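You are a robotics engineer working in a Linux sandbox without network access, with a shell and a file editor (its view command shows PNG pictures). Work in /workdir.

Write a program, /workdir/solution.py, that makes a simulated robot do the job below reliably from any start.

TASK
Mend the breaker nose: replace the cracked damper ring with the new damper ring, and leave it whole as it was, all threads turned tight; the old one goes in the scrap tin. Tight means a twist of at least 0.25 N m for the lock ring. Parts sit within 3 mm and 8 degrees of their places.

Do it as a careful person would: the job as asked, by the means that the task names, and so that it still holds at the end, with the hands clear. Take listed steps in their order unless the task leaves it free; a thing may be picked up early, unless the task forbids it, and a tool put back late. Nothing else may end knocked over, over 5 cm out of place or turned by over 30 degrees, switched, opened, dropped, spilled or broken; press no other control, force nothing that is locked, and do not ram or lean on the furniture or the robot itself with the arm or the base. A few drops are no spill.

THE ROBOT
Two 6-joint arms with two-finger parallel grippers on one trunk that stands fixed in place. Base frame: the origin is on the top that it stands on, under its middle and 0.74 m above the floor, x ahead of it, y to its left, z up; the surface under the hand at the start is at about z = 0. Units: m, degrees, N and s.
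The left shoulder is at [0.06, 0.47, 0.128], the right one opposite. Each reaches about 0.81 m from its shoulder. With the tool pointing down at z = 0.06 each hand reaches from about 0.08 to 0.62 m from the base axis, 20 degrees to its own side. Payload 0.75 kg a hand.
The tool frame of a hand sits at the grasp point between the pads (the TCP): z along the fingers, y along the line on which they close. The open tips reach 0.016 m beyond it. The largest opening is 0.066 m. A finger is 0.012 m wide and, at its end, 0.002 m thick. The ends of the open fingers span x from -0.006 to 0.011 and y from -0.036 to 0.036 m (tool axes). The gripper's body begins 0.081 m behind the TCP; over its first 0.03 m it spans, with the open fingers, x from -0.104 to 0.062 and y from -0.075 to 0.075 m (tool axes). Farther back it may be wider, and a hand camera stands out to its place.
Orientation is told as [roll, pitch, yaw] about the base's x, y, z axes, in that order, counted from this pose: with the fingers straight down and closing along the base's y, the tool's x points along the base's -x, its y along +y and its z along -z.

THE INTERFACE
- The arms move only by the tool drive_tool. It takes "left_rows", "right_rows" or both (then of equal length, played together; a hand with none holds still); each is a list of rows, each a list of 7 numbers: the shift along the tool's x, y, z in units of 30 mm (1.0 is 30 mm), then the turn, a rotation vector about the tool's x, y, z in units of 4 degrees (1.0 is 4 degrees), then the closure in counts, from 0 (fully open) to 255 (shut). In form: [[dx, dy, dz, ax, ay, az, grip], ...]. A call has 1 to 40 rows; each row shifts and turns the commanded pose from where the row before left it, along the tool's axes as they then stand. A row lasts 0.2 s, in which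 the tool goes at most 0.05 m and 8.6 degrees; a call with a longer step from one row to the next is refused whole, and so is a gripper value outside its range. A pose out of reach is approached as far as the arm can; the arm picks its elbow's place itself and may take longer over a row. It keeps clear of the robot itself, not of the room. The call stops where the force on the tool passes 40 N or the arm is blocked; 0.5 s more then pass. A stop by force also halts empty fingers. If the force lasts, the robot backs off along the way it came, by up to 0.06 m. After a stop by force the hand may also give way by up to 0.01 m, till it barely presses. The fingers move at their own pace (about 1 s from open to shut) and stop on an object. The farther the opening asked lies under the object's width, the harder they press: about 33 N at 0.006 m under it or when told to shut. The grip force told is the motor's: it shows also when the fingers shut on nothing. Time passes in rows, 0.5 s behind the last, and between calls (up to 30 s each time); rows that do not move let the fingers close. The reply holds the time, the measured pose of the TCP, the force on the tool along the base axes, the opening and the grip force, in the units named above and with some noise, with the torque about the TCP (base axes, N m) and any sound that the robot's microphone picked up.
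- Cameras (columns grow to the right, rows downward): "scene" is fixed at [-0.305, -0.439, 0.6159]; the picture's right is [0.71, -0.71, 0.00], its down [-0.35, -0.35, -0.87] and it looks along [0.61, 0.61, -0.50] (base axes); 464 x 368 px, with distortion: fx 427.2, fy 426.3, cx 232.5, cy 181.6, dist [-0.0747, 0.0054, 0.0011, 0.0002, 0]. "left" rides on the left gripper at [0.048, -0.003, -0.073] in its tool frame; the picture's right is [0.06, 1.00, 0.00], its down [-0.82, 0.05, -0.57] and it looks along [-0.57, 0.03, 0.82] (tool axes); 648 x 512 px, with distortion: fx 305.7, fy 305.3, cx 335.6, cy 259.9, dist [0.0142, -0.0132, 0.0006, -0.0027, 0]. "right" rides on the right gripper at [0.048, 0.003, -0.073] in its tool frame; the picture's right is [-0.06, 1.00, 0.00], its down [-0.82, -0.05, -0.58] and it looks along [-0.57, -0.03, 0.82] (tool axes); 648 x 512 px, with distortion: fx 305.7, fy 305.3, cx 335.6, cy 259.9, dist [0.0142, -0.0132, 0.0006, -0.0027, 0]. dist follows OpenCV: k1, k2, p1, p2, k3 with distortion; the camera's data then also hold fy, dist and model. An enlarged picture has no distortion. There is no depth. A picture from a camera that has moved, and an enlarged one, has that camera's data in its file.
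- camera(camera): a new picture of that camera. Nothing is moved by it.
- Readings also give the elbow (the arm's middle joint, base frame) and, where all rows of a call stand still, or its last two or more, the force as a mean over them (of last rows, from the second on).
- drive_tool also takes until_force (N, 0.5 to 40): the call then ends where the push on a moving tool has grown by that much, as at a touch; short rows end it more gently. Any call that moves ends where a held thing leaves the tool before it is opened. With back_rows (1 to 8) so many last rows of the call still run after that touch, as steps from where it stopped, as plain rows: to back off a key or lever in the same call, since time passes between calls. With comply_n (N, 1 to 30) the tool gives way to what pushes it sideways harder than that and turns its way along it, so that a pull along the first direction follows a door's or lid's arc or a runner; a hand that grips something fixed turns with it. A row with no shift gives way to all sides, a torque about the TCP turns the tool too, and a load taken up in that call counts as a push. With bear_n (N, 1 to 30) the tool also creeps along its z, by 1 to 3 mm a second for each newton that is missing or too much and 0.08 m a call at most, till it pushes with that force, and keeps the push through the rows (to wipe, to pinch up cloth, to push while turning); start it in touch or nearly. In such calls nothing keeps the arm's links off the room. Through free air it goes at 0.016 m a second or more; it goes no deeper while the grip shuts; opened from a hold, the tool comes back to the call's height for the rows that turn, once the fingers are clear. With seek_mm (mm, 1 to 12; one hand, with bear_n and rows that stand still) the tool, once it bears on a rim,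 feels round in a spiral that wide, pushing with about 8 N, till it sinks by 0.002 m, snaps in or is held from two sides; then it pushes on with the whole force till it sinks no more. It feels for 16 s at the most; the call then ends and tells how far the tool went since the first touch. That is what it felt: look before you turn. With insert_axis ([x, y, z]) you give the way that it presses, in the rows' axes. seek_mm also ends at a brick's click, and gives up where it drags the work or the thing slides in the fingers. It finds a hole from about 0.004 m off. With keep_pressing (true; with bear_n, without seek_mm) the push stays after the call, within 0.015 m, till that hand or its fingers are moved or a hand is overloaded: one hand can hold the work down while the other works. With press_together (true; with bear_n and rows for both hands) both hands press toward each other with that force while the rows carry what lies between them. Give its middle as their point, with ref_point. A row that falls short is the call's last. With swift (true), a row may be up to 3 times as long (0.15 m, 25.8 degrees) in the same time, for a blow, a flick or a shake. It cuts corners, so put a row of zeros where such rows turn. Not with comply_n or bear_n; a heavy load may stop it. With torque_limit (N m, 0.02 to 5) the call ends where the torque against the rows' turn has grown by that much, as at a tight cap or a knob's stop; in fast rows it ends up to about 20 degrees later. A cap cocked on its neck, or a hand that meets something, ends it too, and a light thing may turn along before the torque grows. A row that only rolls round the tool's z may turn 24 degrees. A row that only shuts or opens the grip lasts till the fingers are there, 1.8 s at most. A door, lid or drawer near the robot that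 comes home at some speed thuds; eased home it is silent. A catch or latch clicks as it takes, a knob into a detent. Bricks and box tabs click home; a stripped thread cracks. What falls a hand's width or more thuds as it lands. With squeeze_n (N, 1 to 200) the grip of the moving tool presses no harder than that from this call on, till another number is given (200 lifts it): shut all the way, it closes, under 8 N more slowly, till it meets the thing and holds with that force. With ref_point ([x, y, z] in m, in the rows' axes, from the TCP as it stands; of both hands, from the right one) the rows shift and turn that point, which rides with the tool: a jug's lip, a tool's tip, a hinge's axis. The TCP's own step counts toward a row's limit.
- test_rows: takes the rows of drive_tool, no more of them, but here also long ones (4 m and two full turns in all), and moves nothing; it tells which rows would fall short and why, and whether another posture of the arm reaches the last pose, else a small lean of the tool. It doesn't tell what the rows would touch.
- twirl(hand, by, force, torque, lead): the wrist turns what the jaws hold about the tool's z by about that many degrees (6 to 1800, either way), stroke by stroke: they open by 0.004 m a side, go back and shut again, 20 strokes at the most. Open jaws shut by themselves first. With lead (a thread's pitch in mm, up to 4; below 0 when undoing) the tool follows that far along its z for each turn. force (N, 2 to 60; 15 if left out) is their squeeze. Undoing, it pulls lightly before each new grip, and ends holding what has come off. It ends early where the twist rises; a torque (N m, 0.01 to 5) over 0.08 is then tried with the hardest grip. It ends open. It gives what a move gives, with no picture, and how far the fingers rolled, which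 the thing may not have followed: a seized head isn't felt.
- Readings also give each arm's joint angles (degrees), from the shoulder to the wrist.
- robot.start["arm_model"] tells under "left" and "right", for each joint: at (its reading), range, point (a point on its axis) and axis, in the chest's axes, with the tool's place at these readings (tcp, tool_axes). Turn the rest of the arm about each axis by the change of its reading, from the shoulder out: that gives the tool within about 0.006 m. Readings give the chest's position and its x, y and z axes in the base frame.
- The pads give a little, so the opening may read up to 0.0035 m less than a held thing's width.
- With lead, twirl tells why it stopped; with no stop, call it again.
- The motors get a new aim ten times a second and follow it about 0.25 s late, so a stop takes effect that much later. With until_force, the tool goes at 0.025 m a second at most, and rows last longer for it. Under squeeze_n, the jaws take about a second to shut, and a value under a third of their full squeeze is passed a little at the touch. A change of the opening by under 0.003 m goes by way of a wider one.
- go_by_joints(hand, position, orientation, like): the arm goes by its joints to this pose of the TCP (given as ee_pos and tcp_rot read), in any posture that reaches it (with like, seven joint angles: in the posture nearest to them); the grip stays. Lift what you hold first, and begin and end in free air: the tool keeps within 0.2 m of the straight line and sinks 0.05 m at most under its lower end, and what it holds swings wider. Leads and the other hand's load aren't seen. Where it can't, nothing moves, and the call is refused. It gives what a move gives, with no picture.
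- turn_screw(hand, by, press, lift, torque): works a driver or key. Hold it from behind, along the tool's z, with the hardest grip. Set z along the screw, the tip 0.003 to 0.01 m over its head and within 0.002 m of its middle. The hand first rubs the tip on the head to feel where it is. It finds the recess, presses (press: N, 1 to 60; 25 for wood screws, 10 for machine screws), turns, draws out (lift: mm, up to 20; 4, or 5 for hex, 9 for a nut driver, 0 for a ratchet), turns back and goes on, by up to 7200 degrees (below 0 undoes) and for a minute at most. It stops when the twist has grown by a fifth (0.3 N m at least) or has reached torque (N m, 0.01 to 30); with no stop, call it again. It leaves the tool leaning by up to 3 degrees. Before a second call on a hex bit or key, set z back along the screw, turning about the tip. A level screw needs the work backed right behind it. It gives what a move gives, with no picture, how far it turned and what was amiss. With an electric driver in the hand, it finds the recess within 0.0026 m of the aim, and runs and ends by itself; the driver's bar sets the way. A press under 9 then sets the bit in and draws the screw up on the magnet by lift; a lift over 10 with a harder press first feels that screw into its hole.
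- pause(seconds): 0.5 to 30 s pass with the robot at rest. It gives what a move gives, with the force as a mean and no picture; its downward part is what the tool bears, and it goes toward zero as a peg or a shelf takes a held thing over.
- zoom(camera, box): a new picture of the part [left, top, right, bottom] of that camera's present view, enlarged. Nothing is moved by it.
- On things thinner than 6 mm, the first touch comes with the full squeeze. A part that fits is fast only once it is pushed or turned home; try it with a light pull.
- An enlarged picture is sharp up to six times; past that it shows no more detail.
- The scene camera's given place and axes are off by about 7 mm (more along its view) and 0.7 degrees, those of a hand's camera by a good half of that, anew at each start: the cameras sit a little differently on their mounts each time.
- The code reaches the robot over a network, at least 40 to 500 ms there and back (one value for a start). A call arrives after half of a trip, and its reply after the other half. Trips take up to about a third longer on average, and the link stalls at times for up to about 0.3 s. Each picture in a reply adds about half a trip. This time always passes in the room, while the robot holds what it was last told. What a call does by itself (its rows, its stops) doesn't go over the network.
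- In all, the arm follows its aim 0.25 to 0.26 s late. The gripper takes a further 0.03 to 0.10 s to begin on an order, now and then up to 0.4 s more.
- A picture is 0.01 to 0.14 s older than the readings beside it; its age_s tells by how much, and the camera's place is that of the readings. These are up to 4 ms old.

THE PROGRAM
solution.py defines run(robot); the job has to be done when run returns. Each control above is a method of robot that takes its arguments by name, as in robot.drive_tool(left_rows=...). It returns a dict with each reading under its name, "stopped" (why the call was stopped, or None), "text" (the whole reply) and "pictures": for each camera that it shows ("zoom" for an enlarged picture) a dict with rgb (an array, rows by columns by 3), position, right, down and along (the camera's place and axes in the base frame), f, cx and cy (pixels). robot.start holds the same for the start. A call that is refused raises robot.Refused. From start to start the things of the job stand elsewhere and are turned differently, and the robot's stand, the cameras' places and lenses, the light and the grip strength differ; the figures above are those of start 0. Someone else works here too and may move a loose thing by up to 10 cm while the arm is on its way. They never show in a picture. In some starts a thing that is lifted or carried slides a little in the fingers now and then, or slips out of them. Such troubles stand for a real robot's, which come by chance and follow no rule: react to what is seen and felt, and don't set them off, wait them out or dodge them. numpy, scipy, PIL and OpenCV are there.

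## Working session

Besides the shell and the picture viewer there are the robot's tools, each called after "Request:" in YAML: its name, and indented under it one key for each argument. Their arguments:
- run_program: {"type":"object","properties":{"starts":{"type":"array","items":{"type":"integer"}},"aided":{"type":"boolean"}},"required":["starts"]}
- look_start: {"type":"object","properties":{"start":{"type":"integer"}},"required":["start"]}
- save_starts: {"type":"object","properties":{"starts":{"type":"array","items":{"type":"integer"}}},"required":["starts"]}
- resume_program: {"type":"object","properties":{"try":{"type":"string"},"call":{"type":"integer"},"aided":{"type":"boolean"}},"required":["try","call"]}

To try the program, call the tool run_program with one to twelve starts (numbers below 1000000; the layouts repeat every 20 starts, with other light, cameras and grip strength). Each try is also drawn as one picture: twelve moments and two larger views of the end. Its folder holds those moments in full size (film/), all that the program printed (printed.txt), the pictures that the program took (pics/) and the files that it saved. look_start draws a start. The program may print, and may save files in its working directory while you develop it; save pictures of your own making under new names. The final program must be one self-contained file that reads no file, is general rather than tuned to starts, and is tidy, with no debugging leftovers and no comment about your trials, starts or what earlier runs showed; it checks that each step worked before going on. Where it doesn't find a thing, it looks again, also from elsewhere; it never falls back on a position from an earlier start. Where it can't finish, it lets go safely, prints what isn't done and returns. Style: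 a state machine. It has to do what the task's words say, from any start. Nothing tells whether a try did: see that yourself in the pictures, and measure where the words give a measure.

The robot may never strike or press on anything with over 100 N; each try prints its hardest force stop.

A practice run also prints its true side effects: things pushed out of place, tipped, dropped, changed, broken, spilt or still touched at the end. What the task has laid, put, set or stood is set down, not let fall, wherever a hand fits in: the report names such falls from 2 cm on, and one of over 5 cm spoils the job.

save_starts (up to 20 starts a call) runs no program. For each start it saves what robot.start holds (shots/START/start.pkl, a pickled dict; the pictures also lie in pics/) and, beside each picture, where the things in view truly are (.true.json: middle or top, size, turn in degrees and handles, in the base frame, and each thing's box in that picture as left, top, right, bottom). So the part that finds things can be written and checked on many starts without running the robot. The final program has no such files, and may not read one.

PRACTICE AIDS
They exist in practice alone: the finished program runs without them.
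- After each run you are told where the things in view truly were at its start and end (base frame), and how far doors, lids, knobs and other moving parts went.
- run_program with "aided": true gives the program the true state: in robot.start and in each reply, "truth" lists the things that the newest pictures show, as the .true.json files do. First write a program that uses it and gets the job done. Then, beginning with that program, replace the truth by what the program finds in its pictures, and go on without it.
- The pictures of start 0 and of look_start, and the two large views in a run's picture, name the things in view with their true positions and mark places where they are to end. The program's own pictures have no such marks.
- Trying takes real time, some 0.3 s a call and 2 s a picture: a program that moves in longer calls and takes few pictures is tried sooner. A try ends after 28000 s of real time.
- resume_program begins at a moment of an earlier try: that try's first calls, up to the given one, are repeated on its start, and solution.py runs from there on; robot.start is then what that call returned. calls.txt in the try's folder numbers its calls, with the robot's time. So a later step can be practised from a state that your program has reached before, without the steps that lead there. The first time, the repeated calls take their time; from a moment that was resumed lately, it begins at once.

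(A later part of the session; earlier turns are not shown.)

```bash
cd /workdir; cat src/80_job.py
```

```text
# ---------------------------------------------------------------- the job

State = Enum("State", "SURVEY CHART CHOOSE UNSCREW TAKE_OFF UNHOOK PUT_DOWN SEARCH PICK_UP SLIDE_ON "
                      "SCREW INSPECT RECOVER GIVE_UP WITHDRAW DONE")
CARRY, POISE = 175 * MM, 161 * MM
FROM_MAST = 175 * MM
PAD = 1.5 * MM
PITCH = 1.5 * MM
THREAD = 3 * 360 * DEG
STROKE = 300 * DEG
TIGHT, WELL_TIGHT = 0.36, 0.44  # N m as read: the twist asked for, the wrist's friction and a margin
MOST_STEPS, MOST_TROUBLES = 160, 14


class Job:
    """The state machine. Each state is a method of its name, which returns the next state."""

    def __init__(self, robot):
        self.robot = robot
        self.bench = Bench()
        self.arms = [Arm(robot, side) for side in ("left", "right")]
        self.arm = self.arms[1]
        self.views = {}
        self.part = None
        self.held = None  # the held part's pose in the tool's frame
        self.lean = 0.0  # how the hand leans when the held part is level
        self.proud = 0.0  # how far the top part sits above its seat
        self.cocked = None  # the top part's pose, if it hangs askew
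        self.undone = 0.0  # how far the lock ring is turned back
        self.tight = True
        self.liked_yaw = {}
        self.steps = self.troubles = 0

    def run(self):
        state = State.SURVEY
        while state != State.DONE:
            state = self.step(state)
        for lack in self.lacks():
            print("Not done:", lack)

    def step(self, state):
        self.steps += 1
        ending = state in (State.GIVE_UP, State.WITHDRAW)
        if not ending and (self.steps > MOST_STEPS or self.troubles > MOST_TROUBLES):
            return State.GIVE_UP
        try:
            return getattr(self, state.name.lower())()
        except (Trouble, self.robot.Refused) as trouble:
            print(f"{state.name}: {trouble}")
            self.troubles += 1
            return State(state.value + 1) if ending else State.RECOVER

    def lacks(self):
        if not self.bench.scrapped:
            yield f"the {OLD.name} is not in the scrap tin"
        yield from (f"the {part.name} is not on the nose" for part in WHOLE if part not in self.bench.stack)
        if not self.tight:
            yield f"the {LOCK.name} is not tight"

    # Moving

    def aloft(self, tool):
        """The pose above this one at which the hand and its load pass over the spindle."""
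        lowest = (tool @ self.held)[2, 3] if self.held is not None else tool[2, 3] - TIP
        return self.arm.within_reach(raised(tool, max(0, CARRY - lowest)))

    def off_mast(self, tool):
        """That pose, shifted till the hand can roll without meeting the robot's mast."""
        if self.bench.mast is None:
            return tool
        away = (tool[:3, 3] - self.bench.mast) * [1, 1, 0]
        return pose(away * max(0, FROM_MAST / norm(away) - 1)) @ tool

    def travel(self, tool):
        """Goes up, and across to above that pose."""
        route = [self.arm.tool]
        for point in map(self.aloft, (route[0], self.off_mast(route[0]), self.off_mast(tool), tool)):
            way = gap(point, route[-1])
            if norm(way[:3]) > 7 * MM or norm(way[3:]) > 4 * DEG:
                route.append(point)
        if route[1:]:
            self.arm.move(*route[1:])

    def rest(self):
        self.travel(self.arm.post(68, 0.33, 0.3))
        self.travel(self.arm.post(25, 0.33, 0.32))

    def use(self, arm):
        if arm is not self.arm:
            self.rest()
            self.arm = arm
            self.travel(arm.post(68, 0.33, 0.3))

    def at_nose(self, height, roll=0.0):
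        """The hand's pose with its fingertips at that height on the spindle."""
        return hand_at(self.bench.nose + height * UP, self.arm.outward(self.bench.nose) + roll)

    def placing(self, tool, place):
        """That pose of the hand, shifted so that the held part's foot is at the place."""
        return pose(place - (tool @ self.held)[:3, 3]) @ tool

    def press(self, tool, distance):
        """Commands the hand that far up or down along the pose's upright; tells how far it went."""
        before = self.arm.tool[2, 3]
        self.arm.glide(raised(tool, before + distance - tool[2, 3]))
        return (self.arm.tool[2, 3] - before) * np.sign(distance)

    # Gripping

    def straddle(self, tool):
        """Brings the open fingers round the part, lining them up just above it."""
        arm, part = self.arm, self.part
        over = raised(tool, part.height - part.pinch + 12 * MM)
        above = arm.tool[2, 3] - over[2, 3]
        if above > 30 * MM:
            arm.glide(over, 10 * MM)
        if above > -8 * MM:
            if not arm.settle(raised(over, arm.tool[2, 3] - over[2, 3]), 3.5 * MM, 6 * MM):
                raise Trouble(f"the fingers did not settle over the {part.name}")
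            arm.glide(raised(tool, 2 * MM), 8 * MM)
        if not (arm.settle(tool, 1.1 * MM, 1.4 * MM, 4) or arm.settle(tool, 1.8 * MM, 2 * MM)):
            raise Trouble(f"the fingers did not settle round the {part.name}")

    def pinch(self, shut=False):
        """Grips the part. Unless shut, the fingers stop short of the spindle if the part slips out."""
        self.arm.grip(0 if shut else 2 * self.part.bore)
        if not self.grips():
            raise Trouble(f"the fingers missed the {self.part.name}")

    def grips(self):
        return self.arm.squeeze > 8 and abs(self.arm.opening + 1.3 * MM - 2 * self.part.radius) < 2.5 * MM

    @property
    def holding(self):
        return self.held is not None and self.grips()

    def let_go(self):
        self.arm.grip(open_for(self.part))
        self.held, self.lean = None, 0.0

    @property
    def foot(self):
        return (self.arm.tool @ self.held)[2, 3]

    @property
    def seat(self):
        """The height at which the part's foot rests on the spindle."""
        turns = np.clip(self.undone, 0, THREAD) / (360 * DEG)
        return self.part.seat + (PITCH * turns if self.part == LOCK else 0)

    def take_hold(self, roll=0.0, shut=False):
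        """Grips the top part on the spindle, with the wrist at that roll; returns the hand's pose."""
        arm, part = self.arm, self.part
        tool = self.at_nose(self.seat + self.proud + part.pinch, roll) @ pose([0 if shut else -PAD, 0, 0])
        if norm(gap(tool, arm.tool)[:3]) < 12 * MM:
            self.let_go()
            arm.move(raised(tool, 2 * MM))
        else:
            arm.spread(open_for(part))
            self.travel(tool)
        self.sight()
        self.straddle(tool)
        self.pinch(shut)
        return tool

    def draw_off(self):
        """Lifts the held part along the spindle, if it is there, till it is clear."""
        arm, nose = self.arm, self.bench.nose
        for height in (SHAFT_TOP + 6 * MM, CARRY):
            if norm((arm.tips - nose)[:2]) < 25 * MM and self.foot < height - 5 * MM:
                arm.glide(arm.within_reach(self.placing(hand_at(nose, arm.yaw), nose + height * UP)), 5 * MM)
        if not self.grips():
            raise Trouble(f"the {self.part.name} slipped")

    # Looking

    def look(self):
        """A picture from the working hand; it also tells how the held part lies in the fingers."""
        arm, part, view = self.arm, self.part, self.arm.look()
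        if self.held is not None:
            if not self.grips():
                raise Trouble(f"the {part.name} slipped")
            body = drum(part.radius + MM, 0, part.height)
            centred = arm.tool @ pose(self.held[:3, 3] * [1, 0, 1], hand_at(0 * UP, 0, self.lean)[:3, :3].T)
            view.cover(body, centred, 0)
            fit = fit_part(view, part, centred, [3 * MM, 0.3 * MM, 3.3 * MM, 0.2 * DEG, 3 * DEG])
            self.held = inverse(arm.tool) @ (fit.frame if fit.share > 0.5 else centred)
            cover_fingers(view, arm.tool, arm.opening)
            view.cover(body, arm.tool @ self.held)
        return view

    def sight(self):
        """A picture by which the arm, if the jig shows well, corrects where it takes itself to be."""
        view = self.look()
        fit = fit_jig(view, self.bench.jig, self.bench.drums)
        if fit.share > 0.8 and fit.count > 90:
            self.arm.learn(view, fit, self.bench.jig)
        return view

    def seen_on_spindle(self):
        """Looks from above whether the part is on the spindle, and notes if it is too high or askew."""
        self.travel(self.at_nose(CARRY, (0, 0, 50, -50)[self.troubles % 4] * DEG))
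        frame = find_on_spindle(self.sight(), self.part, self.bench.jig)
        self.proud, self.cocked = 0.0, None
        if frame is not None and frame[2, 3] > self.seat + 4.5 * MM:
            self.proud = frame[2, 3] - self.seat
            self.cocked = frame if frame[2, 2] < np.cos(8 * DEG) else None
        return frame is not None

    # Deciding

    @property
    def goal(self):
        """Where the part belongs; None stands for the spindle, here and below."""
        return self.bench.tin[:3, 3] if self.part == OLD else None

    def carrier(self, place):
        """The arm to take the part at that place: if possible upright, and one that also reaches its goal."""
        def drawbacks(arm):
            return (*(not self.serves(arm, end) for end in ends),
                    max(arm.distance(self.bench.nose if end is None else end) for end in ends))

        ends = place, self.goal
        arms = [arm for arm in self.arms if self.serves(arm, place, ANY_LEAN)]
        if not arms:
            self.bench.loose.pop(self.part)
            raise Trouble(f"no hand gets at the {self.part.name}")
        return min(arms, key=drawbacks)

    def serves(self, arm, place, leans=UPRIGHT):
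        """Whether the arm can take or leave the part at that place."""
        nose, part = self.bench.nose, self.part
        if place is not None:
            return self.bench.best_grasp(arm, part, place, leans).room > 0
        foot = SHAFT_TOP + 6 * MM if part == OLD else POISE + 10 * MM
        return (arm is min(self.arms, key=lambda other: other.distance(nose))
                or arm.reaches(hand_at(nose + (foot + part.pinch) * UP, arm.outward(nose))))

    def removal(self):
        """The state that gets the top part off the spindle."""
        if self.cocked is not None:
            return State.UNHOOK
        return State.UNSCREW if self.part == LOCK and self.undone < THREAD else State.TAKE_OFF

    def delivery(self):
        """The state that brings the held part on."""
        stack = self.bench.stack + [self.part]
        due = stack == WHOLE[:len(stack)] and not self.lean
        return State.SLIDE_ON if due and self.serves(self.arm, None) else State.PUT_DOWN

    # States

    def survey(self):
        """An arm finds the jig, learns its own errors by it from all round, and looks over the table."""
        arm, bench = self.arms[len(self.views)], self.bench
        arm.spread(WIDEST)
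        self.use(arm)
        for swing, roll in np.roll([(68, 0), (57, 0), (79, 0), (68, -30)], -self.troubles, 0):
            self.travel(arm.post(swing, 0.32, 0.28, roll))
            arm.forget()
            views = [arm.look(find_mount=True)]
            fit = find_jig(views[0], blue_places(views[0]), bench.drums)
            if fit:
                break
        else:
            raise Trouble("the jig was not seen")
        if not self.views:
            bench.jig = level(fit.frame[:3, 3] * [1, 1, 0], bearing(fit.frame[:, 0]))
        arm.learn(views[0], fit, bench.jig)
        for back, height, roll in [(60, 220, 0), (30, 200, -150), (0, 190, -65)]:
            way = turn(arm.outward(bench.nose) * UP)[:, 0]
            self.travel(pose(-back * MM * way) @ self.at_nose(height * MM, arm.inward * roll * DEG))
            views.append(arm.look())
            fit = find_jig(views[-1], [bench.jig], bench.drums)
            if not fit:
                raise Trouble("the jig was lost from sight")
            arm.learn(views[-1], fit, bench.jig)
        for swing, roll in [(76, -75), (50, -20)]:
            self.travel(arm.post(swing, 0.33, 0.29, roll))
            views.append(arm.look())
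        self.views[arm.side] = views
        return State.SURVEY if len(self.views) < len(self.arms) else State.CHART

    def chart(self):
        bench, views = self.bench, sum(self.views.values(), [])
        self.views = {}
        if not bench.spot_tin(views):
            raise Trouble("the scrap tin was not seen")
        bench.mast = np.mean([arm.bias[6:9] for arm in self.arms], 0)
        for view in views:
            bench.chart(view)
        for view in views:
            if bench.find(view, NEW):
                break
        return State.CHOOSE

    def choose(self):
        """Picks the next step from where the parts are."""
        bench, stack = self.bench, self.bench.stack
        if stack != WHOLE[:len(stack)]:
            self.part = stack[-1]
            self.use(self.carrier(None))
            return self.removal()
        if stack[-1:] == [LOCK] and not self.tight:
            self.part = LOCK
            self.use(self.carrier(None))
            return State.SCREW
        if not bench.scrapped:
            self.part = OLD
        elif stack != WHOLE:
            self.part = WHOLE[len(stack)]
        else:
            return State.WITHDRAW
        if self.part not in bench.loose:
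            return State.SEARCH
        self.use(self.carrier(bench.loose[self.part]))
        return State.PICK_UP

    def unscrew(self):
        self.take_hold(-STROKE / 2, shut=True)
        self.tight = False
        self.undone += self.arm.roll(STROKE, 15 * DEG)
        return self.removal()

    def take_off(self):
        arm, part, bench = self.arm, self.part, self.bench
        tool = self.take_hold()
        held = inverse(arm.tool) @ level(bench.nose + (self.seat + self.proud) * UP, arm.yaw)
        start = arm.tool[2, 3]
        for pull in (15, 21, 27, 33) if part == CAP else (15, 21):
            arm.glide(raised(tool, pull * MM))
            if arm.tool[2, 3] > start + 4.5 * MM:
                break
        else:
            arm.glide(tool)
            if part == LOCK:
                self.undone = THREAD - DEG
            raise Trouble(f"the {part.name} does not come off")
        self.held, self.proud = held, 0.0
        bench.stack.pop()
        self.draw_off()
        return self.delivery()

    def unhook(self):
        """Takes off a part that hangs askew: grips it as squarely as the arm can, and rights it."""
        arm, part, nose = self.arm, self.part, self.bench.nose
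        frame, self.cocked, self.proud = self.cocked, None, 0.0
        tilt = np.arccos(frame[2, 2])
        for share, sense in product((1, 0.5, 0), (1, -1)):
            tool = hand_at(carried(frame, part.pinch * UP), bearing(sense * frame[:, 2]), share * sense * tilt)
            if arm.reaches(raised(tool, 25 * MM)):
                break
        arm.spread(open_for(part))
        self.travel(hand_at(nose, bearing(sense * frame[:, 2])))
        self.sight()
        self.straddle(tool)
        self.pinch()
        self.held, self.lean = inverse(arm.tool) @ frame, (share - 1) * sense * tilt
        self.bench.stack.pop()
        arm.glide(self.placing(hand_at(nose, arm.yaw), nose + self.foot * UP))
        self.draw_off()
        return self.delivery()

    def put_down(self):
        """Sets the held part down: the old ring in the tin, any other on a free spot."""
        arm, part = self.arm, self.part
        if not self.serves(arm, self.goal):
            self.set_down(*self.over_free_spot(self.arms))
        elif part == OLD and not self.lean:
            self.set_down(*self.over_tin())
            self.over_tin()
        else:
            self.set_down(*self.over_free_spot([arm]))
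        return State.CHOOSE

    def set_down(self, place, tool):
        """Lowers the held part till it touches there, lets go, and looks where it lies."""
        arm, part, bench = self.arm, self.part, self.bench
        arm.move(self.placing(tool, place + HOVER * UP))
        if not bench.vacant(self.look(), part, place):
            raise Trouble(f"the place for the {part.name} has changed")
        tool = self.placing(tool, place)
        arm.glide(raised(tool, 6 * MM), 8 * MM)
        for _ in range(4):
            stalled = self.press(tool, -7 * MM) < 3.5 * MM
            if self.foot < place[2] + (3 * MM if stalled else 0):
                break
        if self.foot > place[2] + 6 * MM:
            raise Trouble(f"the {part.name} met something on its way down")
        self.let_go()
        self.liked_yaw[part] = arm.yaw
        arm.glide(raised(tool, HOVER), 10 * MM)
        bench.find(self.look(), part, place)

    def over_tin(self):
        """Follows the tin till it shows right below; returns its middle and the hand's pose there."""
        bench = self.bench
        for aside in (0, -25, 30, -50, 0):
            place = bench.tin[:3, 3] + TIN_FLOOR * UP
            tool, _, room = bench.best_grasp(self.arm, OLD, place)
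            if room < 0:
                raise Trouble("the hand does not get into the tin")
            self.travel(raised(tool, 0.19) @ pose([-aside * MM, 0, 0]))
            seen = bench.spot_tin([self.look()], around(place, 0.14), 0.5)
            if seen and norm((bench.tin[:3, 3] - place)[:2]) < 12 * MM:
                return bench.tin[:3, 3] + TIN_FLOOR * UP, tool
        raise Trouble("the scrap tin was not seen")

    def over_free_spot(self, arms):
        """Goes to a spot within reach of these arms that shows free; returns it and the hand's pose."""
        bench, part = self.bench, self.part
        for _ in range(5):
            place = bench.free_spot(part, {(self.arm, self.lean), *((arm, 0.0) for arm in arms)})
            tool = bench.best_grasp(self.arm, part, place, [self.lean]).tool
            self.travel(tool)
            if bench.vacant(self.look(), part, place):
                return place, tool
        raise Trouble(f"there is no free place for the {part.name}")

    def search(self):
        """Looks over the whole table for the part, with one hand after the other."""
        for arm in sorted(self.arms, key=lambda other: other is not self.arm):
            self.use(arm)
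            for post in [None, (68, 0.33, 0.29, 0), (50, 0.33, 0.29, -20), (76, 0.33, 0.29, -75),
                         (70, 0.4, 0.26, -150), (72, 0.44, 0.22, 80), (60, 0.46, 0.22, -60)]:
                self.travel(arm.post(*post) if post else arm.tool)
                if self.bench.find(self.look(), self.part):
                    return State.CHOOSE
        raise Trouble(f"the {self.part.name} was not seen")

    def pick_up(self):
        """Closes in on a loose part, looking again at each height, as it may have been moved."""
        arm, part, bench = self.arm, self.part, self.bench
        first = bench.loose[part]
        grasp = bench.best_grasp(arm, part, first, ANY_LEAN, self.liked_yaw.pop(part, None))
        if grasp.room <= 0:
            return State.CHOOSE
        arm.spread(open_for(part))
        self.travel(grasp.tool)
        for hovering in (False, True):
            if not bench.find(self.look(), part, first) and hovering:
                del bench.loose[part]
                self.liked_yaw[part] = arm.yaw + 100 * DEG
                return State.SEARCH
            if norm(bench.loose[part] - first) > 12 * MM:
                return State.CHOOSE
            tool = pose(bench.loose[part] - first) @ grasp.tool @ pose([-PAD, 0, 0])
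            if not hovering:
                arm.move(raised(tool, HOVER))
        self.straddle(tool)
        self.pinch()
        self.held, self.lean = inverse(arm.tool) @ level(bench.loose.pop(part), arm.yaw), grasp.lean
        arm.glide(raised(tool, HOVER), 10 * MM)
        return self.delivery()

    def slide_on(self):
        """Lines the held part up over the spindle, and lowers it to its seat."""
        arm, part, bench = self.arm, self.part, self.bench
        if part == LOCK:
            self.undone = THREAD
        self.travel(self.at_nose(0))
        for attempt, offset in enumerate([(0, 0), (0, 0), (1, 0), (-1, 0), (0, 1), (0, -1)]):
            self.sight()
            over = self.placing(self.at_nose(0), bench.nose + np.r_[offset, 0] * 1.2 * MM + POISE * UP)
            arm.settle(arm.within_reach(over), 0.7 * MM, 4 * MM, 6)
            if self.lower(over):
                break
            if attempt and self.foot < self.seat + 10 * MM:
                self.let_go()
                raise Trouble(f"the {part.name} stops short of its seat and is gripped anew")
            self.draw_off()
        else:
            raise Trouble(f"the {part.name} does not go onto the spindle")
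        self.let_go()
        bench.stack.append(part)
        arm.glide(self.aloft(self.at_nose(0)), 10 * MM)
        return State.INSPECT

    def lower(self, tool):
        """Feels the held part down the spindle, pressing lightly; tells whether it reached its seat."""
        stalls = 0
        while stalls < 2:
            if self.part == CAP and self.foot < SPINDLE_TOP - 5 * MM:
                depth = (13 + 6 * stalls) * MM
            elif self.foot < SHAFT_TOP - 4 * MM:
                depth = max(self.foot - self.seat + 4 * MM, 7 * MM)
            else:
                depth = max(self.foot - SPINDLE_TOP + 2 * MM, 9 * MM)
            stalls = stalls + 1 if self.press(tool, -depth) < 1.5 * MM else 0
            if self.foot < self.seat + 0.7 * MM:
                return True
        return self.foot < self.seat + 2.5 * MM

    def screw(self):
        """One stroke of the lock ring. Where the twist rises, it goes on till two readings say tight."""
        arm = self.arm
        self.press(self.take_hold(STROKE / 2, shut=True), -6 * MM)
        self.undone += arm.roll(-STROKE, (15 if self.undone > 1.3 * STROKE else 8) * DEG, torque_limit=0.15)
        if "torque" not in str(arm.reply["stopped"]) and self.undone > -THREAD:
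            return State.SCREW
        if not -THREAD < self.undone < 400 * DEG:
            self.undone = max(self.undone, 0)
            return State.UNSCREW
        twists = [0, 0]
        while len(twists) < 12 and twists[-2] < WELL_TIGHT:
            arm.roll(-2.5 * DEG, 3 * DEG)
            twists = sorted([*twists, arm.twist])
        self.let_go()
        if twists[-2] < TIGHT:
            raise Trouble("the lock ring is not tight yet")
        self.tight, self.undone = True, 0.0
        return State.INSPECT

    def inspect(self):
        """Looks whether the top part has come to its seat; if not, it is taken off to go on anew."""
        return self.removal() if self.seen_on_spindle() and self.proud else State.CHOOSE

    def recover(self):
        """Gets the hand clear, and finds out where the part in hand has got to."""
        bench, part = self.bench, self.part
        if bench.mast is None:
            return State.SURVEY
        if self.holding:
            self.draw_off()
            return State.PUT_DOWN
        self.let_go()
        self.arm.glide(self.aloft(self.arm.tool), 10 * MM)
        if part in bench.loose:
            return State.CHOOSE
        self.use(self.carrier(None))
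        seen, fallen = self.seen_on_spindle(), part not in bench.stack
        bench.stack = [other for other in bench.stack if other != part] + [part] * seen
        if not seen:
            return State.SEARCH
        return self.removal() if fallen or self.proud else State.CHOOSE

    def give_up(self):
        """Sets down what the hand holds: on the table, or else on the spindle."""
        if self.holding:
            try:
                self.draw_off()
                self.set_down(*self.over_free_spot([self.arm]))
            except Trouble:
                if self.holding:
                    self.slide_on()
        return State.WITHDRAW

    def withdraw(self):
        self.arm.grip(WIDEST)
        self.held = None
        self.rest()
        return State.DONE


def run(robot):
    Job(robot).run()
```

```bash
cd /workdir; cat src/00_head.py src/10_geometry.py src/20_edges.py src/30_fingers.py src/35_table.py
```

```text
"""Mends the breaker nose: swaps its cracked damper ring for the new one.

Lengths are in metres and angles in radians. Poses are 4 x 4 matrices in the base frame.
"""
from collections import namedtuple
from enum import Enum
from itertools import product

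import cv2
import numpy as np
from scipy.spatial.transform import Rotation

MM = 1e-3
DEG = np.pi / 180


class Trouble(Exception):
    """A step did not work."""
# ---------------------------------------------------------------- geometry

UP = np.array([0.0, 0.0, 1.0])
FINGERS_DOWN = np.diag([-1.0, 1.0, -1.0])
norm = np.linalg.norm
inverse = np.linalg.inv


def turn(vector):
    return cv2.Rodrigues(np.array(vector, float))[0]


def pose(position, rotation=np.eye(3)):
    frame = np.eye(4)
    frame[:3, :3], frame[:3, 3] = rotation, position
    return frame


def carried(frame, points):
    return points @ frame[:3, :3].T + frame[:3, 3]


def raised(frame, height):
    return pose(height * UP) @ frame


def nudged(frame, step, pivot=None):
    """The frame shifted by step[:3] and turned by step[3:] about the pivot (else its origin)."""
    pivot = frame[:3, 3] if pivot is None else pivot
    return pose(pivot + step[:3], turn(step[3:6])) @ pose(-pivot) @ frame


def gap(goal, frame):
    """The step that nudges the frame onto the goal."""
    rotation = Rotation.from_matrix(goal[:3, :3] @ frame[:3, :3].T)
    return np.r_[goal[:3, 3] - frame[:3, 3], rotation.as_rotvec()]


def wrapped(angle):
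    return (angle + np.pi) % (2 * np.pi) - np.pi


def bearing(vector):
    return np.arctan2(vector[1], vector[0])


def slopes(function, x):
    """The function's value and its Jacobian at x."""
    value = function(x)
    return value, np.array([(function(x + 1e-6 * e) - value) / 1e-6 for e in np.eye(len(x))]).T


def level(position, yaw=0.0):
    return pose(position, turn(yaw * UP))
# ---------------------------------------------------------------- pictures and edge fitting

RED, YELLOW, LIGHT = 0, 1, 2


def tints_of(rgb):
    """How much redder, yellower and lighter than the wooden table each pixel is."""
    red, green, blue = np.moveaxis(np.log(rgb + 8), -1, 0)
    tints = np.dstack([red - green, green - blue, (red + green + blue) / 3])
    warm = tints[(tints[..., RED] > 0.06) & (tints[..., YELLOW] > 0.18) & (tints[..., LIGHT] > 4.2)]
    return tints - np.median(warm, 0) if len(warm) else tints


class View:
    """A picture with its lens, the pose of its camera and the pixels that the hand covers."""

    def __init__(self, picture):
        self.rgb = picture["rgb"]
        self.smooth = cv2.GaussianBlur(self.rgb.astype("f4"), (0, 0), 0.8)
        self.tints = tints_of(self.smooth)
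        self.size = np.array(self.rgb.shape[1::-1])
        self.focal = np.array([picture["f"], picture.get("fy", picture["f"])])
        self.centre = np.array([picture["cx"], picture["cy"]])
        self.distortion = picture.get("dist", np.zeros(5))
        axes = np.array([picture["right"], picture["down"], picture["along"]]).T
        self.camera = pose(picture["position"], Rotation.from_matrix(axes).as_matrix())
        self.covered = np.zeros(self.rgb.shape[:2], "u1")

    def pixels(self, points, frame=np.eye(4)):
        """Where points, given in that frame, show in the picture."""
        seen = carried(inverse(self.camera) @ frame, points)
        depth = np.maximum(seen[..., 2], MM)
        x, y = seen[..., 0] / depth, seen[..., 1] / depth
        k1, k2, p1, p2, k3 = self.distortion
        r = np.minimum(x * x + y * y, 3)
        gain = 1 + r * (k1 + r * (k2 + r * k3))
        bent = [x * gain + 2 * p1 * x * y + p2 * (r + 2 * x * x),
                y * gain + 2 * p2 * x * y + p1 * (r + 2 * y * y)]
        return np.stack(bent, -1) * self.focal + self.centre

    def shows(self, pixels, margin=3):
        inside = np.clip(pixels, margin, self.size - 1 - margin)
        column, row = np.moveaxis(inside.round().astype(int), -1, 0)
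        return (inside == pixels).all(-1) & (self.covered[row, column] == 0)

    def cover(self, points, frame, value=1):
        hull = cv2.convexHull(self.pixels(points, frame).round().astype("i4"))
        cv2.fillConvexPoly(self.covered, hull, value)

    def eye(self, frame):
        """The camera's place in that frame."""
        return carried(inverse(frame), self.camera[:3, 3])


def sample(image, pixels, how=cv2.INTER_LINEAR):
    return cv2.remap(image, pixels.astype("f4"), None, how, borderMode=cv2.BORDER_REPLICATE)


# An outline is an array with a row for each of its points: the place, the direction of the edge,
# and how log red, green and blue change from the edge's left to its right (zeros: any way).
PLACE, ALONG, CHANGE = slice(0, 3), slice(3, 6), slice(6, 9)
ANY, BRIGHTER = (0, 0, 0), (1, 1, 1)
Fit = namedtuple("Fit", "frame share count information")


def hit_count(fit):
    return fit.count


def line(start, end, count, change=ANY, span=(0, 1)):
    start, way = np.array(start, float), np.subtract(end, start)
    places = start + way * np.linspace(*span, count)[:, None]
    return np.c_[places, np.tile([*way / norm(way), *change], (count, 1))]


def polygon(corners, z, trim, spacing, change=ANY):
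    sides = []
    for start, end in zip(corners, np.roll(corners, -1, 0)):
        length = norm(end - start)
        count = max(5, int(length / spacing))
        sides.append(line([*start, z], [*end, z], count, change, (trim / length, 1 - trim / length)))
    return np.vstack(sides)


def rectangle(x_from, x_to, half_y, *rest):
    return polygon([(x_from, -half_y), (x_to, -half_y), (x_to, half_y), (x_from, half_y)], *rest)


def circle(radius, z, count, change=ANY, x=0.0, y=0.0):
    angle = np.arange(count) * 2 * np.pi / count
    cos, sin, zero = np.cos(angle), np.sin(angle), np.zeros(count)
    return np.c_[x + radius * cos, y + radius * sin, zero + z, -sin, cos, zero,
                 np.tile(change, (count, 1))]


def facing(outline, eye):
    """Which points of a level, anticlockwise outline have their outer wall toward the eye."""
    return ((eye - outline[:, PLACE]) * np.cross(outline[:, ALONG], UP)).sum(1) > 0


def behind(points, eye, drums):
    """Which points the drums (radius, foot, top; round the z axis) hide from the eye."""
    hidden = np.zeros(len(points), bool)
    ray = eye - points
    nearest = -(points[:, :2] * ray[:, :2]).sum(1) / (ray[:, :2] ** 2).sum(1)
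    for radius, foot, top in drums:
        limits = [np.clip((z - points[:, 2]) / ray[:, 2], 0, 1) for z in (foot, top)]
        closest = points[:, :2] + np.clip(nearest, *limits)[:, None] * ray[:, :2]
        hidden |= (top > points[:, 2] + MM / 2) & (norm(closest, axis=1) < radius)
    return hidden


def cross_directions(view, outline, frame):
    """An outline's pixels, and there the directions along and across it."""
    pixels = view.pixels(outline[:, PLACE], frame)
    along = view.pixels(outline[:, PLACE] + 1e-4 * outline[:, ALONG], frame) - pixels
    along /= norm(along, axis=1)[:, None] + 1e-12
    return pixels, along, along[:, ::-1] * [-1, 1]


def nearest_edges(view, outline, frame, reach):
    """For each point, the best edge within reach (pixels): its pixel, normal and weight."""
    pixels, along, across = cross_directions(view, outline, frame)
    steps = np.arange(-reach - 2, reach + 2.01, 0.5)
    scan = pixels[:, None] + steps[:, None] * across[:, None]
    colours = np.mean([sample(view.smooth, scan + aside * along[:, None], cv2.INTER_CUBIC)
                       for aside in (-1.2, 0, 1.2)], 0)
    strength = norm(colours[:, 2:] - colours[:, :-2], axis=2)
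    logs = np.log(np.maximum(colours, 0) + 10)
    agreement = np.einsum("nkc,nc->nk", logs[:, 2:] - logs[:, :-2], outline[:, CHANGE])
    score = np.where(outline[:, CHANGE].any(1)[:, None],
                     np.sqrt(100 * np.maximum(agreement, 0) * strength), strength)[:, 1:-1]
    before, here, after = strength[:, :-2], strength[:, 1:-1], strength[:, 2:]
    score = score * ((here >= before) & (here > after)) * np.exp(-0.5 * (steps[2:-2] / reach) ** 2)
    best = np.arange(len(pixels)), score.argmax(1)
    fine = 0.25 * (before - after) / np.minimum(before - 2 * here + after, -1e-6)
    found = pixels + (steps[2:-2][best[1]] + np.clip(fine[best], -0.5, 0.5))[:, None] * across
    weight = np.minimum(1, score[best] / 12) * (score[best] > 2.5) * view.shows(found)
    return found, across, weight


def fit_outline(view, outline_at, guess, spread, reaches, pivot=None, start=None):
    """Moves a thing from its guessed pose till its outline lies on the picture's edges.

    outline_at(frame) gives the points that show at that pose; spread tells how far off
    the guess may be along and about each of its own axes.
    """
    def frame_at(x):
        return guess @ nudged(np.eye(4), x, pivot)

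    def misses(x):
        return ((view.pixels(outline[:, PLACE], frame_at(x)) - found) * across).sum(1)

    x = np.zeros(6) if start is None else np.array(start, float)
    prior = np.diag(1 / np.square(spread))
    for reach in reaches:
        outline = outline_at(frame_at(x))
        outline = outline[view.shows(view.pixels(outline[:, PLACE], frame_at(x)))]
        if len(outline) < 12:
            return Fit(guess, 0.0, 0, 0 * prior)
        found, across, weight = nearest_edges(view, outline, frame_at(x), reach)
        for scale in reach / np.array([2, 3, 4]):
            miss, slope = slopes(misses, x)
            trust = weight / (1 + (miss / scale) ** 2) ** 2 / scale ** 2
            information = slope.T @ (slope * trust[:, None])
            x = x - np.linalg.solve(information + prior, slope.T @ (miss * trust) + prior @ x)
    hits = (abs(misses(x)) < 0.4 * reaches[-1]) & (weight > 0)
    return Fit(frame_at(x), hits.mean(), hits.sum(), information)
# ---------------------------------------------------------------- the fingers in a hand's picture

def finger_outline(opening):
    edges = []
    for side in (-1, 1):
        outer_top, outer_tip, near_tip, far_tip, far_top = (
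            (np.array(corner) * MM + [0, opening / 2, 0]) * [1, side, 1] for corner in
            [(14.32, 15.44, -15), (8.12, 1.94, 16), (8.12, -0.06, 16), (-1.74, -0.06, 16.1),
             (-25.92, 6.69, -50)])
        finger = np.vstack([line(outer_tip, outer_top, 20, BRIGHTER, (0.05, 0.9)),
                            line(far_tip, near_tip, 10, BRIGHTER, (0.15, 0.85)),
                            line(far_top, far_tip, 24, BRIGHTER, (0, 0.96))])
        finger[:, ALONG] *= -side
        edges.append(finger)
    return np.vstack(edges)


def fit_fingers(view, tool, opening):
    """The tool's pose as the picture of its empty fingers shows it."""
    outline = finger_outline(opening)
    across = cross_directions(view, outline, tool)[2]
    light = cv2.GaussianBlur(np.clip(view.smooth.max(2), 45, 90), (0, 0), 3)
    shifts = np.mgrid[-7:8, -7:8, -7:8].reshape(3, -1).T * 2 * MM
    pixels = view.pixels(outline[:, PLACE] + shifts[:, None], tool)
    contrast = (sample(light, pixels + 4 * across) - sample(light, pixels - 4 * across)).mean(1)
    return fit_outline(view, lambda frame: outline, tool, [4 * MM] * 3 + [0.3 * DEG] * 3,
                       (12, 8, 5, 3, 2, 2), view.eye(tool), [*shifts[contrast.argmax()], 0, 0, 0])


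def cover_fingers(view, tool, opening):
    corners = np.array([(9, -0.5, 16.5), (9, 2.5, 16.5), (-2.5, -0.5, 16.5), (-27, 6, -50),
                        (15.5, 16, -15), (18, 45, -45), (-20, 45, -55)]) * MM
    for side in (-1, 1):
        view.cover((corners + [0, opening / 2, 0]) * [1, side, 1], tool)
# ---------------------------------------------------------------- the table seen from above

CELL = 2 * MM
TABLE = np.dstack(np.mgrid[-0.06:0.6:CELL, -0.44:0.44:CELL, 0:1])
PATCH = np.dstack(np.mgrid[-50:51, -50:51, 0:1]) * CELL


def from_above(view, z):
    """The picture's tints laid on the table's cells at that height, and which cells it shows."""
    pixels = view.pixels(TABLE + z * UP)
    return sample(view.tints, pixels), view.shows(pixels)


def wooden(tints):
    red, yellow, light = np.moveaxis(tints, -1, 0)
    return (abs(red) < 0.08) & (abs(yellow) < 0.11) & (red + yellow > -0.13) & (light > -1)


def blurred(chart, width):
    return cv2.GaussianBlur(chart.astype("f4"), (0, 0), width / CELL)


def depth_in(region):
    """How far each cell lies inside the region."""
    return CELL * cv2.distanceTransform(region.astype("u1"), cv2.DIST_L2, 5)


def at_cells(chart, points):
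    return sample(chart.astype("f4"), np.atleast_2d(points - TABLE[0, 0])[None, :, 1::-1] / CELL)[0]


def around(position, radius):
    return norm((TABLE - position)[..., :2], axis=2) < radius


def peaks(score, count, apart):
    """The places of a chart's highest scores."""
    score = score.copy()
    for _ in range(count):
        best = np.unravel_index(score.argmax(), score.shape)
        if score[best] <= 0:
            return
        yield TABLE[best]
        score[around(TABLE[best], apart)] = 0
```

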